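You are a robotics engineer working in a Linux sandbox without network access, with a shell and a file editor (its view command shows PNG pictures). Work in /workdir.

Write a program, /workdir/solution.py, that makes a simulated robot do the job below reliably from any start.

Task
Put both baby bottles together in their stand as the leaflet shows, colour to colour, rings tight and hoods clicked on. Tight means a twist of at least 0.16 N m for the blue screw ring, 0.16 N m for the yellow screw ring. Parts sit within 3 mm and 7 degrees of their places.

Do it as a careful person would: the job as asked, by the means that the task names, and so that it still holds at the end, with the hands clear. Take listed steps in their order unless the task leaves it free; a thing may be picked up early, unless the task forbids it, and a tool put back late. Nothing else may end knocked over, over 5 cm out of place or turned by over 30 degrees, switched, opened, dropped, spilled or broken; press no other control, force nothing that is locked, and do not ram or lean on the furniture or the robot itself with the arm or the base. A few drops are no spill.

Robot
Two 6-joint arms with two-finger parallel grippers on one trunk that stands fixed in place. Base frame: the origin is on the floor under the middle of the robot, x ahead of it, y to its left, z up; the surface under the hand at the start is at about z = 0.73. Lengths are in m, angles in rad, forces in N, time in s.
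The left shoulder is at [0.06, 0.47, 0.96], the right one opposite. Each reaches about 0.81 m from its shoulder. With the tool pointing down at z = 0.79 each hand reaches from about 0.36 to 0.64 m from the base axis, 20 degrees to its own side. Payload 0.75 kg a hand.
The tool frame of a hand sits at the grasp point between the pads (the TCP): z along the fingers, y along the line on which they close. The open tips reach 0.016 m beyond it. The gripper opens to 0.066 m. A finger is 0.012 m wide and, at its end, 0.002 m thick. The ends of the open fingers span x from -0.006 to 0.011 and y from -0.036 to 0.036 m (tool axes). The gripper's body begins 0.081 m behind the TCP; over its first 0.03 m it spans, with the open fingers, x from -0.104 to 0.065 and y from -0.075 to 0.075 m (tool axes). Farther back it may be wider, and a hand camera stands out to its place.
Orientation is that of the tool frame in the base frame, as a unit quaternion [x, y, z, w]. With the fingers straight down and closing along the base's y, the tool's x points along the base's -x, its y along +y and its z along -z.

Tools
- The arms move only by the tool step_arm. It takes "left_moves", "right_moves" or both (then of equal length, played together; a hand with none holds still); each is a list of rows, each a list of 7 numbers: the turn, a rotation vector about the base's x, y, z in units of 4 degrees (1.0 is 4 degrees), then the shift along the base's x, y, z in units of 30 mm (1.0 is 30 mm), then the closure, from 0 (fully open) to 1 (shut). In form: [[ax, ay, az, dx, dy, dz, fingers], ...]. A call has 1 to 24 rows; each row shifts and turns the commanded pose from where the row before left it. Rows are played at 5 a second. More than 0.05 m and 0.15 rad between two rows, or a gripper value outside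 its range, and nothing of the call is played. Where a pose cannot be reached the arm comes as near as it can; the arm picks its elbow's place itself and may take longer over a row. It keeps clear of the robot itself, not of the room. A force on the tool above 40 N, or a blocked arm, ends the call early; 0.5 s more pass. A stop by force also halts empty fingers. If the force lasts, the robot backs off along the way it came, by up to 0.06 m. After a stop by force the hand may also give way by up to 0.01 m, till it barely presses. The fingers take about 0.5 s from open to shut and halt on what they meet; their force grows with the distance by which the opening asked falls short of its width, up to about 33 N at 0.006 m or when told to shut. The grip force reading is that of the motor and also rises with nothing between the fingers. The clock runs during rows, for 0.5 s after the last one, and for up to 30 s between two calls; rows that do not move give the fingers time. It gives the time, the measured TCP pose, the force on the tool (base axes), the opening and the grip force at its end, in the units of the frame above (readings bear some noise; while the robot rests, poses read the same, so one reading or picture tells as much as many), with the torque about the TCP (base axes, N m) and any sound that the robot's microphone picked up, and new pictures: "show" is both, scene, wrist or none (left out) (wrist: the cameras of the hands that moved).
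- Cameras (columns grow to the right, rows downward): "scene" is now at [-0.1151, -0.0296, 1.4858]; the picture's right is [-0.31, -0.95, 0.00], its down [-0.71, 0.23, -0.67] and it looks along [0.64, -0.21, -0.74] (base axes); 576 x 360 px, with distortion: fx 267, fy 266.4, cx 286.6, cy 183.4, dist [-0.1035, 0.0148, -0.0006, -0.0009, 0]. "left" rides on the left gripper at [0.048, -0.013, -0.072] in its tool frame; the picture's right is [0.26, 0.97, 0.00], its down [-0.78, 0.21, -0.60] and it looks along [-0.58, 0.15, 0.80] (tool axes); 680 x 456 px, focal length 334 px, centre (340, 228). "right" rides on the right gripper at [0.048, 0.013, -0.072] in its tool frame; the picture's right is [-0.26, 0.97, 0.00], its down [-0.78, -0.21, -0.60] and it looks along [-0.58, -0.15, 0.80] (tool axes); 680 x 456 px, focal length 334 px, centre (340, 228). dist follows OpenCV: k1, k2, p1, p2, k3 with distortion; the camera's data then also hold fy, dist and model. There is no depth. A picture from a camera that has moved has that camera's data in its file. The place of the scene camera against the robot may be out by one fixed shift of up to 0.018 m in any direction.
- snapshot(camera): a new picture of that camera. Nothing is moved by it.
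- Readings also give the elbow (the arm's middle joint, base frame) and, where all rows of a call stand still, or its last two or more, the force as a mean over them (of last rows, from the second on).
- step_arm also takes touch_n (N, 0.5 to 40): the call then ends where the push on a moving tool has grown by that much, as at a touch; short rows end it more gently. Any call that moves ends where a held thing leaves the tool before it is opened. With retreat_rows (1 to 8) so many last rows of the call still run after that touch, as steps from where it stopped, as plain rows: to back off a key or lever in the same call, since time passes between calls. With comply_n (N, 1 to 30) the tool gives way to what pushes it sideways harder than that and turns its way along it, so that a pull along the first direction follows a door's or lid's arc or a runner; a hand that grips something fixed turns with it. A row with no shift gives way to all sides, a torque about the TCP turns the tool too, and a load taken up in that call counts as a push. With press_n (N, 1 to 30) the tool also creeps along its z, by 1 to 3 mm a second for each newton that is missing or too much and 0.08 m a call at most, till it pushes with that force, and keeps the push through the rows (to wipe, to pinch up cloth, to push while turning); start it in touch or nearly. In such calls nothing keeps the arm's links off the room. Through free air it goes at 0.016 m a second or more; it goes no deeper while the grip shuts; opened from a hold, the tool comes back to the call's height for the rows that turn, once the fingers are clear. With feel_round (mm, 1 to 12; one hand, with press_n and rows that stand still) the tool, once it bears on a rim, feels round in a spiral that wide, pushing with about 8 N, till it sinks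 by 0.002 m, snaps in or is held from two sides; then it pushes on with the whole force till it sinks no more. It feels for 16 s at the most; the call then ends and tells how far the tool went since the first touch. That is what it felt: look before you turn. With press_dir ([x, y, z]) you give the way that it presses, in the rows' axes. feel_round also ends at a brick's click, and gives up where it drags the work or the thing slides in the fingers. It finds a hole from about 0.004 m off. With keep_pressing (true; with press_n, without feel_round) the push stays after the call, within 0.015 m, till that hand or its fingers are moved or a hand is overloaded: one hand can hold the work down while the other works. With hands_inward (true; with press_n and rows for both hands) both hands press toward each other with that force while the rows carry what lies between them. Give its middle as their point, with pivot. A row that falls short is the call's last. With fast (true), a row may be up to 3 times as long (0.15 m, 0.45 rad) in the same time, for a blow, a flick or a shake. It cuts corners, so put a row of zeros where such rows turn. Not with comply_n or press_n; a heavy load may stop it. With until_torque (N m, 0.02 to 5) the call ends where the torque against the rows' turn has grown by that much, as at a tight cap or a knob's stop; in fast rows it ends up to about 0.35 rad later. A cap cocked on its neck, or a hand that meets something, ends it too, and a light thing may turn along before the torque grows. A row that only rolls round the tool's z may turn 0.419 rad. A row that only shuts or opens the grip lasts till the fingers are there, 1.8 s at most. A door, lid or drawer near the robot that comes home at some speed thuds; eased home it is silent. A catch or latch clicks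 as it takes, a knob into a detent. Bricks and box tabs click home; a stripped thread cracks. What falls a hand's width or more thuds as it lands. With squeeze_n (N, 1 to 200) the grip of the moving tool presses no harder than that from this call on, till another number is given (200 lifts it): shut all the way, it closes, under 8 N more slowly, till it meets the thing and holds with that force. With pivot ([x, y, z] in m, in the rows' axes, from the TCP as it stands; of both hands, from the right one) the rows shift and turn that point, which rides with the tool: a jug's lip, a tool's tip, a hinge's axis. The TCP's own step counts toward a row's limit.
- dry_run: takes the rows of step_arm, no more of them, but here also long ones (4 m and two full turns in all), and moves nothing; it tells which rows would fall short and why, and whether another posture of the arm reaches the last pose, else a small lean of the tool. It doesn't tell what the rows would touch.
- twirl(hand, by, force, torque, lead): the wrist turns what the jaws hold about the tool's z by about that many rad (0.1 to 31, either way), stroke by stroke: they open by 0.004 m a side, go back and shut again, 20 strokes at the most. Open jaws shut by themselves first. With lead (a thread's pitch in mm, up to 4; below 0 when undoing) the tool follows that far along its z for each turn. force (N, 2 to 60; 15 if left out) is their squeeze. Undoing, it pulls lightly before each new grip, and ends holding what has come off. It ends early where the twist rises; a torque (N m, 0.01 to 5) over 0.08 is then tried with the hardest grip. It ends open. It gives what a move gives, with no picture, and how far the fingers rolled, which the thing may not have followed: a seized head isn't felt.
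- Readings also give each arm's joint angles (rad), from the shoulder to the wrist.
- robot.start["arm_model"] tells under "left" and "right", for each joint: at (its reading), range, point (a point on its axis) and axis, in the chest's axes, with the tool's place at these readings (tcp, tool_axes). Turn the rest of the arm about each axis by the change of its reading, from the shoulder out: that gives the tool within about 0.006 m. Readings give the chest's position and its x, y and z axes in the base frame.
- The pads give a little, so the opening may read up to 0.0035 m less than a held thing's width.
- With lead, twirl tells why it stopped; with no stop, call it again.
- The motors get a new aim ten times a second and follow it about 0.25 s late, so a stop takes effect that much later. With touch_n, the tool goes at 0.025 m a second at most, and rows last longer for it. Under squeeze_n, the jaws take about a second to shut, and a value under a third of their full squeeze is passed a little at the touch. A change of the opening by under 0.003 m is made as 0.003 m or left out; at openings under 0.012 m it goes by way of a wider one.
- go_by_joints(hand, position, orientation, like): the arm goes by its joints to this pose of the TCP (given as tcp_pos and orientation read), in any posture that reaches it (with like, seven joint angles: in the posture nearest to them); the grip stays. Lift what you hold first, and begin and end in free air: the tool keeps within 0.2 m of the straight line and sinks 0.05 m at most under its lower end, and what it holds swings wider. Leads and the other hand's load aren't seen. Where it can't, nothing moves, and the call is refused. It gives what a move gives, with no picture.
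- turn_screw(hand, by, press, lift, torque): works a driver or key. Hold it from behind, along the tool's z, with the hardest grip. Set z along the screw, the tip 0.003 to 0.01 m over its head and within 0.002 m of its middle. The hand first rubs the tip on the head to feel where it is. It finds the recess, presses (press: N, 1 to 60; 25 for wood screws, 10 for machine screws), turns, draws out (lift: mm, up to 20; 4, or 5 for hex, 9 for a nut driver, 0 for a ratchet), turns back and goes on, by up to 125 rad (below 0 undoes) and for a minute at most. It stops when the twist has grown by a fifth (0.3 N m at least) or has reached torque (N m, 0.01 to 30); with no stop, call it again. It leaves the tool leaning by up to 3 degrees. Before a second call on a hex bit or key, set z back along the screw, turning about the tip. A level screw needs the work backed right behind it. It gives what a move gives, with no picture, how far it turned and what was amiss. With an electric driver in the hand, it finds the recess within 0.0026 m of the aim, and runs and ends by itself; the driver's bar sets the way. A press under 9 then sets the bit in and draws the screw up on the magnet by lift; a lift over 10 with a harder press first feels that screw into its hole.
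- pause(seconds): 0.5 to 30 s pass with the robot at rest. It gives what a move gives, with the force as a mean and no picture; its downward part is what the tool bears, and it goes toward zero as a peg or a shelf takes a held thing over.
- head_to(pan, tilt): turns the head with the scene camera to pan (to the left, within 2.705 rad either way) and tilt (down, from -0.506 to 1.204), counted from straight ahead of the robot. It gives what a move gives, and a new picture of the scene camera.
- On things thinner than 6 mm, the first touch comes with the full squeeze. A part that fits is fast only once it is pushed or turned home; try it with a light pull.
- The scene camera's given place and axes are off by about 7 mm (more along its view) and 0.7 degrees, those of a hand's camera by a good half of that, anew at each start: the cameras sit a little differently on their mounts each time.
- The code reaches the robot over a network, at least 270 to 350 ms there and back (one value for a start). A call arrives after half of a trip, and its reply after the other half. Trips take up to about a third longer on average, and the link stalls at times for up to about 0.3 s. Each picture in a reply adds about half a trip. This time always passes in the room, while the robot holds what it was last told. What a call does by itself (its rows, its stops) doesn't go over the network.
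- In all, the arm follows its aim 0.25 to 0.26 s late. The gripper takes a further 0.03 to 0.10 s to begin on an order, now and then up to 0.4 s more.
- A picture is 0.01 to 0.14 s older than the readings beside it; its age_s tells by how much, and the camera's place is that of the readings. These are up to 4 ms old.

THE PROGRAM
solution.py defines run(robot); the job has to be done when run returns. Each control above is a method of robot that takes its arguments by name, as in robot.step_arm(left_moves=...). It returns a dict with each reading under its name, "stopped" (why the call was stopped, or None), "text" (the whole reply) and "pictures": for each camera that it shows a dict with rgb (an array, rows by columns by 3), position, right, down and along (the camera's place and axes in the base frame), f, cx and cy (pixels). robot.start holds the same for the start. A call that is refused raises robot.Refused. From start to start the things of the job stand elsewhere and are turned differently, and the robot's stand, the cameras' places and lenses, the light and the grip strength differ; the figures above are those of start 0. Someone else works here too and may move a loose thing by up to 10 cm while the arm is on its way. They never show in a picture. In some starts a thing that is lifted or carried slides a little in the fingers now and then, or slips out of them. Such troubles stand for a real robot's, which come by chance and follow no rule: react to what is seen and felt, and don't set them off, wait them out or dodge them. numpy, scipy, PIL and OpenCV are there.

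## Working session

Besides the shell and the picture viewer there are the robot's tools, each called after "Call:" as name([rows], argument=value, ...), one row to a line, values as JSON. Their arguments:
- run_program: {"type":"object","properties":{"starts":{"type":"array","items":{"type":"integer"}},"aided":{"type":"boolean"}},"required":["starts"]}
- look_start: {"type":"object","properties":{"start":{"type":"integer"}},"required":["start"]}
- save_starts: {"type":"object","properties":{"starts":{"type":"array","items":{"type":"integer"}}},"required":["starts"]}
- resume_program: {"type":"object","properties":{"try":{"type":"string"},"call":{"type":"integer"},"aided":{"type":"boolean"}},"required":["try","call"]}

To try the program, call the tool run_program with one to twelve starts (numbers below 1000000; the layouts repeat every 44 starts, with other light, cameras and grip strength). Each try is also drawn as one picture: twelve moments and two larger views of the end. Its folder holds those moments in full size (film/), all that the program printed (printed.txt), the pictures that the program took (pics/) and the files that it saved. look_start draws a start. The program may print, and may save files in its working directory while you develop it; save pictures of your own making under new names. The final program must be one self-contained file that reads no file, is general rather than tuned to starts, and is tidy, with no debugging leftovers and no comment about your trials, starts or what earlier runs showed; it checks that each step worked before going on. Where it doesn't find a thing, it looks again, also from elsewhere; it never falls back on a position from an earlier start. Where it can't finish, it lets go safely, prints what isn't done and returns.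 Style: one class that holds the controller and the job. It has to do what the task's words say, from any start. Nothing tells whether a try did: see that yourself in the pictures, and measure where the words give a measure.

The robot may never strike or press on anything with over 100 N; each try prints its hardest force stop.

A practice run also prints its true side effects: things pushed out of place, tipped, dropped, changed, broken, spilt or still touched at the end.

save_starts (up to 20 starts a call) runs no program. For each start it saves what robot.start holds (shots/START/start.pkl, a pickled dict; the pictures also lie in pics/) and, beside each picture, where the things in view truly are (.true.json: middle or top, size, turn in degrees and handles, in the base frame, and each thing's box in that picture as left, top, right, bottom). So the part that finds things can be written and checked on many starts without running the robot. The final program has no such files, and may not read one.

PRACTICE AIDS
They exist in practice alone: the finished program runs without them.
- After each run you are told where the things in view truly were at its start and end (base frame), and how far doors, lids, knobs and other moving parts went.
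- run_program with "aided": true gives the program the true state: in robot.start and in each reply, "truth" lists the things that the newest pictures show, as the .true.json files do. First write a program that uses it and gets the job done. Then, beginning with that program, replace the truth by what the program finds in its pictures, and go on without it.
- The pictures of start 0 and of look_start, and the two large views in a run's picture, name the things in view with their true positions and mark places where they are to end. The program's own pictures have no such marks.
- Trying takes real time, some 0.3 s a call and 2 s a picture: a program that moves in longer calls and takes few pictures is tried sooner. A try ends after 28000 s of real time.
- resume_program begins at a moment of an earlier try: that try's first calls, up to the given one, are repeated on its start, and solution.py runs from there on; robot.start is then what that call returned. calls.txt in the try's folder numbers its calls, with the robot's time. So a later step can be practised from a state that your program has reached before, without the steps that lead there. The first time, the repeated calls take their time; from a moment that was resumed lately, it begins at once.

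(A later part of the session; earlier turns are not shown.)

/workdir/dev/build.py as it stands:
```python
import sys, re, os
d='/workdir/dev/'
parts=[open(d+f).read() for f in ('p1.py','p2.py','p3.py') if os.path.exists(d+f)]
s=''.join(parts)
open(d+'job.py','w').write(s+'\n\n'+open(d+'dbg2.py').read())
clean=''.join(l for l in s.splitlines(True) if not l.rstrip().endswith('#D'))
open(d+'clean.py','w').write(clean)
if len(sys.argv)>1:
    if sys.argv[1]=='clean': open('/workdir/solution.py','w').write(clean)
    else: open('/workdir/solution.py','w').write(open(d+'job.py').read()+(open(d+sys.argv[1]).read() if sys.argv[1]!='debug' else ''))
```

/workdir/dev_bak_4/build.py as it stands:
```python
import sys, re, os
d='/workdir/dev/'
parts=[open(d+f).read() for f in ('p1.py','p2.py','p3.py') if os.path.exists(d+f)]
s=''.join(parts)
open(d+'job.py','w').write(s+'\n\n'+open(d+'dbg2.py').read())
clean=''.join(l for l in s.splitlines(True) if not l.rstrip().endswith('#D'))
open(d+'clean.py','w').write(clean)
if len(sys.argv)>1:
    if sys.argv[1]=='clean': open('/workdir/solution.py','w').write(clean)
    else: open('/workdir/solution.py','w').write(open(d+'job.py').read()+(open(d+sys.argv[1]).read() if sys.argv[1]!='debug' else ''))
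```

```bash
cd /workdir; cat dev/dbg2.py; cat dev/r_j.py; cat dev/r_z.py; cat tmp/turns3.py; ls runs | tail -30
```

```text
import pickle, time, os, copy
np.set_printoptions(linewidth=200, suppress=True, legacy="1.25")
TRUE_NAME={'bottle':'baby bottle','ring':'screw ring','hood':'bottle hood','teat':'bottle teat','stand':'bottle stand','board':'draining board'}
def _note(self, text):
    with open("notes.txt", "a") as f: print(text, file=f)
    if text.startswith("=="): self.fails = 0
    if text.startswith("  !!"):
        self.fails = getattr(self, "fails", 0) + 1
        if self.fails >= 4: raise SystemExit
def _log(self, hand):
    self.calls = getattr(self, "calls", 0) + 1
    r = self.reading
    if "out of reach" in r["text"]: self.note("   ! " + r["text"][:400])
    if r["stopped"] or "heard" in r["text"]:
        self.note(f"   ! t={r['t']} call {self.calls} {r['stopped']} {[l for l in r['text'].splitlines() if l.startswith('heard')]}")
def _keep(self, view, rgb):
    if view.hand is None: self.calls = getattr(self, "calls", 0) + 1
    view.png = cv2.imencode(".png", rgb, [cv2.IMWRITE_PNG_COMPRESSION, 1])[1]
    view.truth = self.reading.get("truth"); view.t = self.reading.get("t"); view.call = self.calls
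    self.truth = view.truth
def _slim(v): return SimpleNamespace(**{k: x for k, x in vars(v).items() if k not in ("image", "maps")})
def _dump_survey(self, scene, views):
    pickle.dump((_slim(scene), [_slim(v) for v in views]), open("survey.pkl", "wb"))
    if getattr(self, "only_survey", False): raise SystemExit
def _true(self, kind, colour, p):
    c = [x for x in self.truth or [] if x['name'].endswith(TRUE_NAME[kind]) and (kind in ('teat','stand','board') or x['name'].startswith(colour))]
    return min(c, key=lambda x: np.linalg.norm(np.array(x['centre']) - p)) if c else None
def _true_offset(self, part, colour):
    a = _true(self, part.kind, part.colour, middle_of(part))
    b = _true(self, 'stand' if part.kind == 'bottle' else 'bottle', colour, part.p)
    if not (a and b): return ''
    at = about_z(np.radians(b['yaw'] + 90)) @ SOCKET_AT[colour] if part.kind == 'bottle' else 0
    return f"TRUE d {np.round((np.array(a['centre']) - b['centre'] - at)[:2] * 1000, 1)} z {a['foot_top_z'][0]} tilt {a['tilt']} mine z {part.p[2]:.4f}"
def _true_ring(self, colour):
    a, b, s = _true(self, 'ring', colour, 0), _true(self, 'bottle', colour, 0), _true(self, 'stand', colour, 0)
    return f"TRUE z {a['foot_top_z'][0]} rel {(a['yaw'] - b['yaw']) % 360:.0f} bottle {b['yaw']} {b['centre']} stand yaw {s and s['yaw']}" if a and b else ''
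def _sketch(self, view, tag, part=None):
    os.makedirs("dbg", exist_ok=True)
    state = {k: v for k, v in vars(self).items() if k in ("things", "arms", "stand", "stacks", "loose", "board")}
    pickle.dump((_slim(view), state), open(f"dbg/{view.call:04d}_{tag}.pkl", "wb"))
def _checkpoint(self, steps):
    if hasattr(self, "resume_steps"):
        del steps[:len(steps) - self.__dict__.pop("resume_steps")]
    self.calls = getattr(self, "calls", 0)
    self.note(f"== {steps[0][0]}  call {self.calls} t={self.reading['t']} cpu {time.process_time():.0f}")
    os.makedirs("dbg", exist_ok=True)
    pickle.dump({k: v for k, v in vars(self).items() if k not in ("robot", "reading")} | {"resume_steps": len(steps)}, open(f"dbg/cp_{self.calls}.pkl", "wb"))
    if len(steps) <= getattr(self, "stop_at", 0): raise SystemExit
for _n in ("note", "log", "keep", "dump_survey", "true_offset", "true_ring", "sketch", "checkpoint"):
    setattr(BottleJob, _n, globals()["_" + _n])
def resume(robot, path, stop_at=0):
    J = BottleJob(robot); J.__dict__.update(pickle.load(open(path, "rb"))); J.stop_at = stop_at
    try: J.run()
    except SystemExit: pass
def run(robot):
    try: BottleJob(robot).run()
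    except SystemExit: print("debug stop")
def run(robot):
    J = BottleJob(robot); J.__dict__.update(pickle.load(open(STATE, "rb"))[1]); J.calls=0
    hand=HAND_; arm=J.arms[hand]; arm.closure=1.0
    grasp=grasp_of(HOLDS['collar'],LEAN); foot=J.stacks[COL].p
    T=J.tool(hand); spin=turn_of(T[1]@grasp[1].T)[2]
    q=lambda s: J.joints_for(hand,compose((foot+0.0995*UP,about_z(spin-np.radians(s))),grasp))
    arm.aim=J.command_for(hand,q(0),26)
    for angles,press in SEQ:
        J.follow(hand,[q(a) for a in angles],press=press,show='wrist'); r=J.reading; J.truth=r['truth']
        te=[x for x in J.truth if x['name']=='bottle teat' and np.linalg.norm(np.subtract(x['centre'],foot)[:2])<.02]; R=_true(J,'ring',COL,0)
        print(angles[-1],press,r[hand+'_ft_force'],r[hand+'_ft_torque'],f'z {J.tool(hand)[0][2]*1000:.1f}',J.true_ring(COL)[:62],R['centre'],R['tilt'],te and (te[0]['centre'],te[0]['yaw'],te[0]['tilt']))
STATE='/workdir/runs/045_start28/dbg/0451_stand.pkl'; HAND_='right'; LEAN=0; COL='yellow'
SEQ=[([0],26),([8],26),([8],15),([16],15),([16],6),([24],6),([24],26),([16],26),([8],26),([0],26),([-8],26),([-16],26),([-8],26),([0],26),([8],26),([16],26),([24],26),([32],26),([40],26)]
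def fine(self, hand, path, heights, friction):
    if heights[-1] > 0.1012: return OLD(self, hand, path, heights, friction)
    def go(q, press, tag):
        self.follow(hand, [q], press=press, show='wrist'); self.truth=self.reading['truth']; r=self.reading
        self.note(f"  fine {tag} q6 {np.degrees(self.joints(hand)[5]):.0f} Fz {r[hand+'_ft_force'][2]} Tz {r[hand+'_ft_torque'][2]} z {self.tool(hand)[0][2]*1000:.1f} {self.true_ring('yellow')[:40]}")
        return r[hand+'_ft_torque'][2]
    first=max(0,(heights>0.1017).sum()-1)
    self.follow(hand, path[:1]*3+path[:first+1], press=np.r_[6,13,20,[26]*(first+1)])
    n=0
    for i in range(first+1,len(path)):
        n+=go(path[i],26,i)>.3
        if n>=3: break
    if n>=3:
        for j in range(i-1,max(-1,i-14),-1): go(path[j],26,j)
        for k in range(j+1,len(path)): go(path[k],26,k)
        raise SystemExit
    self.follow(hand, [path[i]] * 3, press=26 * np.array([2, 1, 0]) / 3)
    return i, False
OLD=BottleJob.stroke; BottleJob.stroke=fine
def run(robot):
    resume(robot, CP)
import sys,re,glob,pickle; sys.path.insert(0,'dev')
import numpy as np
from types import SimpleNamespace
for r in sys.argv[1:]:
    marks=[(int(m[2]),m[1]) for m in re.finditer(r'== (.*?)  call (\d+)',open(r+'/notes.txt').read())]+[(9999,'')]
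    for (a,name),(b,_) in zip(marks,marks[1:]):
        if not name.startswith('tighten'): continue
        col=name.split()[2]; out=[]; prev=None; tot=0; last=None
        for f in sorted(glob.glob(r+'/dbg/0*_stand.pkl')):
            n=int(f.split('/')[-1][:4])
            if not a<n<=b: continue
            T=pickle.load(open(f,'rb'))[0].truth or []
            g=lambda s:[x for x in T if x['name']==s]
            R,B=g(col+' screw ring'),g(col+' baby bottle')
            if not(R and B): continue
            R,B=R[0],B[0]; te=[x for x in g('bottle teat') if np.linalg.norm(np.subtract(x['centre'],B['centre'])[:2])<.02]
            rel=(R['yaw']-B['yaw'])%360
            if prev is not None: tot+=((prev-rel+20)%360)-20
            prev=rel
            s=f"{tot:.0f}:r{R['centre'][2]*1000-800:.0f}/{R['foot_top_z'][0]*1000-800:.0f}-{R['foot_top_z'][1]*1000-800:.0f}t{R['tilt']}"
            if te: t=te[0]; s+=f",T{t['centre'][2]*1000-800:.0f}t{t['tilt']}y{(t['yaw']-B['yaw'])%360:.0f}"
            if s!=last and (tot>590 or prev is None or not out): out.append(s)
            last=s
        print(r[5:],col[:4],' '.join(out))
035_start0
035_start13
035_start41
035_start5
036_start13
037_start0
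037_start20
037_start41
037_start7
038_start21
038_start27
038_start34
038_start38
038_start42
038_start9
039_start38
040_start38
041_start9
042_start38
043_start38
044_start38
045_start21
045_start28
045_start38
045_start9
046_start28
047_start28
048_start28
049_start28
050_start28
```

```bash
cd /workdir; python3 tmp/turns3.py runs/03[5-9]_* runs/04[0-5]_* 2>&1 | cut -c1-330; cat tmp/turns2.py; python3 dev/build.py clean; sed -n 248,270p dev/p3.py
```

```text
035_start5 blue 0:r65/55-76t0,T78t0y304 611:r60/50-71t0,T78t0y304 732:r59/49-70t0,T78t0y304 850:r59/49-70t0,T78t0y303 868:r59/49-70t0,T78t0y304
035_start5 yell 0:r65/55-76t0,T78t0y35 599:r60/50-71t0,T78t0y35 798:r59/49-70t0,T78t0y34 870:r59/49-70t0,T78t0y33
037_start0 blue 0:r65/55-76t0,T78t0y148 595:r61/50-71t0,T78t0y149 793:r59/49-70t0,T78t0y149 861:r59/49-70t0,T78t0y148
037_start0 yell 0:r65/55-76t0,T78t0y256 599:r60/50-71t0,T78t0y255 800:r59/49-70t0,T78t0y254 868:r59/49-70t0,T78t0y254
037_start20 blue 0:r65/55-76t0,T78t0y181 612:r60/50-71t0,T78t0y172 766:r59/49-70t0,T78t0y172 838:r59/49-70t0,T78t0y171
037_start20 yell 0:r65/55-76t0,T78t0y305 597:r61/50-71t0,T78t0y304 795:r59/49-70t0,T78t0y303 863:r59/49-70t0,T78t0y303
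037_start41 blue 0:r65/55-76t0,T78t0y197 598:r61/50-71t0,T78t0y194 794:r59/49-70t0,T78t0y195 859:r59/49-70t0,T78t0y194
037_start41 yell 0:r65/55-76t0,T78t0y109 601:r60/50-71t0,T78t0y102 799:r59/49-70t0,T78t0y105 860:r59/49-70t0,T78t0y104
037_start7 blue 0:r65/55-76t0,T78t0y282 684:r60/49-70t0,T78t0y283 820:r59/49-70t0,T78t0y283 867:r59/49-70t0,T78t0y282
037_start7 yell 0:r65/55-76t0,T78t0y305 597:r61/50-71t0,T78t0y303 795:r59/49-70t0,T78t0y304 866:r59/49-70t0,T78t0y303 867:r59/49-70t0,T78t0y303
038_start21 blue 0:r65/55-76t0,T78t0y45 686:r60/49-70t0,T78t0y44 720:r59/49-70t0,T78t0y42
038_start27 blue 0:r65/55-76t0,T78t0y184 689:r60/49-70t0,T78t0y183 824:r59/49-70t0,T78t0y187 867:r59/49-70t0,T78t0y186
038_start27 yell 0:r65/55-76t0,T78t0y12 601:r60/50-71t0,T78t0y12 799:r59/49-70t0,T78t0y12 864:r59/49-70t0,T78t0y11
038_start34 blue 0:r65/55-76t0,T78t0y36 598:r60/50-71t0,T78t0y35 798:r59/49-70t0,T78t0y34 869:r59/49-70t0,T78t0y33
038_start34 yell 0:r65/55-76t0,T78t0y34 598:r60/50-71t0,T78t0y35 798:r59/49-70t0,T78t0y35 868:r59/49-70t0,T78t0y34
038_start38 blue 0:r65/55-76t0,T78t0y284 627:r60/50-71t0,T78t0y331 674:r60/49-70t0,T78t0y331 723:r59/49-70t0,T78t0y330 723:r59/49-70t0,T78t0y329
038_start38 yell 0:r65/55-76t0,T78t0y203 610:r60/50-71t0,T78t0y212 733:r59/49-70t0,T78t0y213 733:r59/49-70t0,T78t0y215
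038_start42 blue 0:r65/55-76t0,T78t0y216 603:r60/50-71t0,T78t0y214 801:r59/49-70t0,T78t0y211 865:r59/49-70t0,T78t0y211
038_start42 yell 0:r65/55-76t0,T78t0y109 599:r60/50-71t0,T78t0y105 798:r59/49-70t0,T78t0y105 863:r59/49-70t0,T78t0y103
038_start9 blue 0:r65/55-76t0,T78t0y78 636:r60/50-71t0,T78t0y78 727:r59/49-70t0,T78t0y78 817:r59/49-70t0,T78t0y76 861:r59/49-70t0,T78t0y75
038_start9 yell 0:r65/55-76t0,T78t0y207 649:r60/50-71t0,T78t0y216 725:r59/49-70t0,T78t0y216
Traceback (most recent call last):
  File "/workdir/tmp/turns3.py", line 5, in <module>
    marks=[(int(m[2]),m[1]) for m in re.finditer(r'== (.*?)  call (\d+)',open(r+'/notes.txt').read())]+[(9999,'')]
                                                                         ~~~~^^^^^^^^^^^^^^^^
FileNotFoundError: [Errno 2] No such file or directory: 'runs/039_start38/notes.txt'
import sys,re,glob
for r in sys.argv[1:]:
    txt=open(r+'/notes.txt').read()
    for seg in re.split(r'\n(?===)',txt):
        if not seg.startswith('== tighten'): continue
        out=[];tot=0;prev=None;pb=None
        for l in seg.splitlines():
            m=re.search(r'TRUE z (\S+) rel (\d+) bottle (\S+)',l)
            if m:
                rel=int(m[2]); b=float(m[3])
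                if prev is not None: tot+=((prev-rel+20)%360)-20
                db=0 if pb is None else (pb-b+20)%360-20
                if prev is None: out.append(f'rel0 {rel}')
                prev=rel;pb=b
                if tot>450: out.append(f'[{tot} z{m[1][3:]} b{db:.0f}]')
            m=re.search(r'turn (\d+) F \[\S+ \S+ (\S+)\] T \[\S+, \S+, (\S+)\]',l)
            if m and tot>450: out.append(f'{m[1]}:{m[3]}')
        print(r[5:],seg[15:19],' '.join(out))
    def close_on(self, hand, hold, pose, axis, tries):
        """Shuts the fingers, again a little up or down the axis while they catch the wrong width."""
        for attempt in range(tries):
            if attempt:
                self.grip(hand, 0.0)
                pose = pose[0] + 0.0025 * np.sign(error) * axis, pose[1]
                self.settle(hand, pose, level=0.0016)
            error = self.grip(hand, 1.0, squeeze_n=hold.squeeze) - hold.width
            self.note(f"      gripped {error + hold.width:.4f} {self.reading[hand + '_finger_force']}")  #D
            if -0.008 < error < 0.002:
                return
            if error < -0.9 * hold.width:
                break
        raise RuntimeError(f"the {hand} hand's fingers didn't close on their part")

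    def pick(self, part, hand, grasp, hold):
        arm = self.arms[hand]
        height = highest(part) + 0.034 - compose((part.p, part.R), grasp)[0][2]
        self.travel(hand, raised(compose((part.p, part.R), grasp), height + 0.015))
        self.confirm_near(part, [self.hand_view(hand)])
        pose = compose((part.p, part.R), grasp)
        self.settle(hand, raised(pose, height), within=0.002)
        if not self.lower(hand, pose, height, 0.001, lag=0.009):
```

```bash
cd /workdir; for r in 047 048 049 050; do echo == $r; cut -c1-220 runs/${r}_start28/printed.txt | head -70; done
```

```text
== 047
0 26 [-2.3, -3.1, 29.0] [0.28, 0.0, 0.15] z 880.0 TRUE z 0.848 rel 257 bottle -86.0 [0.449, -0.122, 0.804] stand [0.449, -0.122, 0.859] 0 ([0.449, -0.122, 0.878], -153.0, 0)
8 26 [-0.8, -1.9, 30.8] [0.13, 0.04, 0.34] z 880.0 TRUE z 0.848 rel 257 bottle -93.0 [0.449, -0.121, 0.804] stand [0.449, -0.121, 0.859] 0 ([0.449, -0.121, 0.878], -160.0, 0)
8 15 [-4.0, -3.7, 19.3] [0.06, 0.04, 0.07] z 880.1 TRUE z 0.849 rel 257 bottle -94.0 [0.449, -0.121, 0.804] stand [0.449, -0.121, 0.859] 0 ([0.449, -0.121, 0.878], -161.0, 0)
16 15 [-2.5, -2.4, 18.4] [0.19, -0.07, 0.24] z 880.2 TRUE z 0.849 rel 257 bottle -101.0 [0.449, -0.121, 0.804] stan [0.449, -0.121, 0.859] 0 ([0.449, -0.121, 0.878], -169.0, 0)
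16 6 [0.8, 1.2, 10.4] [-0.06, 0.17, 0.08] z 880.4 TRUE z 0.849 rel 257 bottle -102.0 [0.449, -0.121, 0.804] stan [0.449, -0.12, 0.859] 0 ([0.449, -0.12, 0.878], -169.0, 0)
24 6 [1.8, 0.1, 11.2] [0.13, 0.04, 0.16] z 880.4 TRUE z 0.849 rel 258 bottle -110.0 [0.45, -0.12, 0.804] stand  [0.45, -0.12, 0.859] 0 ([0.45, -0.12, 0.878], -177.0, 0)
24 26 [3.0, 3.1, 30.6] [0.07, 0.08, 0.08] z 880.0 TRUE z 0.848 rel 257 bottle -110.0 [0.45, -0.12, 0.804] stand  [0.45, -0.12, 0.859] 0 ([0.45, -0.12, 0.878], -177.0, 0)
16 26 [5.8, 4.5, 33.0] [0.15, 0.17, -0.33] z 879.7 TRUE z 0.849 rel 258 bottle -104.0 [0.45, -0.12, 0.804] stand  [0.451, -0.12, 0.859] 0 ([0.45, -0.12, 0.878], -171.0, 0)
8 26 [0.4, 3.0, 31.1] [0.17, -0.09, -0.33] z 879.7 TRUE z 0.849 rel 258 bottle -96.0 [0.451, -0.121, 0.804] stand [0.451, -0.121, 0.859] 0 ([0.45, -0.121, 0.878], -163.0, 0)
0 26 [1.2, 2.4, 30.4] [0.17, 0.05, -0.36] z 879.7 TRUE z 0.849 rel 258 bottle -88.0 [0.451, -0.121, 0.804] stand [0.451, -0.121, 0.859] 0 ([0.451, -0.121, 0.878], -155.0, 0)
-8 26 [0.3, 0.0, 28.8] [0.15, -0.12, -0.36] z 879.7 TRUE z 0.849 rel 258 bottle -80.0 [0.451, -0.122, 0.804] stand [0.451, -0.122, 0.859] 0 ([0.451, -0.122, 0.878], -147.0, 0)
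-16 26 [2.7, 4.3, 32.1] [0.05, 0.12, -0.34] z 879.7 TRUE z 0.849 rel 257 bottle -72.0 [0.451, -0.122, 0.804] stand [0.451, -0.122, 0.859] 0 ([0.451, -0.122, 0.878], -139.0, 0)
-8 26 [2.5, 2.1, 31.7] [-0.02, 0.08, 0.32] z 879.8 TRUE z 0.849 rel 257 bottle -77.0 [0.45, -0.122, 0.804] stand  [0.45, -0.122, 0.859] 0 ([0.45, -0.122, 0.878], -145.0, 0)
0 26 [4.7, 2.1, 32.2] [0.08, 0.04, 0.34] z 879.7 TRUE z 0.849 rel 257 bottle -85.0 [0.45, -0.122, 0.804] stand  [0.45, -0.121, 0.859] 0 ([0.45, -0.122, 0.878], -153.0, 0)
8 26 [4.1, 3.7, 32.4] [0.06, 0.02, 0.37] z 879.8 TRUE z 0.849 rel 257 bottle -93.0 [0.45, -0.121, 0.804] stand  [0.45, -0.121, 0.859] 0 ([0.449, -0.121, 0.878], -160.0, 0)
16 26 [3.5, 3.0, 32.0] [0.21, 0.13, 0.3] z 879.8 TRUE z 0.849 rel 257 bottle -101.0 [0.449, -0.12, 0.804] stand [0.45, -0.12, 0.859] 0 ([0.449, -0.12, 0.878], -169.0, 0)
24 26 [4.0, 2.3, 33.7] [0.05, 0.04, 0.38] z 879.8 TRUE z 0.848 rel 256 bottle -108.0 [0.45, -0.12, 0.804] stand  [0.45, -0.12, 0.859] 0 ([0.449, -0.12, 0.878], -175.0, 0)
32 26 [5.1, 3.0, 31.6] [0.11, 0.05, 0.37] z 880.0 TRUE z 0.848 rel 251 bottle -111.0 [0.45, -0.12, 0.804] stand  [0.45, -0.12, 0.859] 0 ([0.45, -0.12, 0.878], -178.0, 0)
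40 26 [4.6, 2.9, 33.1] [0.19, -0.01, 0.36] z 879.7 TRUE z 0.848 rel 251 bottle -119.0 [0.449, -0.12, 0.804] stand [0.45, -0.12, 0.859] 0 ([0.449, -0.12, 0.878], 174.0, 0)
== 048
[ 0.00093819 -0.00219717  0.00262815]
[-0.00126869 -0.00056185  0.00137186]
0.0516
== 049
[-0.00022054 -0.00285362  0.00557076]
[ 0.00107677 -0.00063155  0.0049432 ]
0.0518
== 050
```

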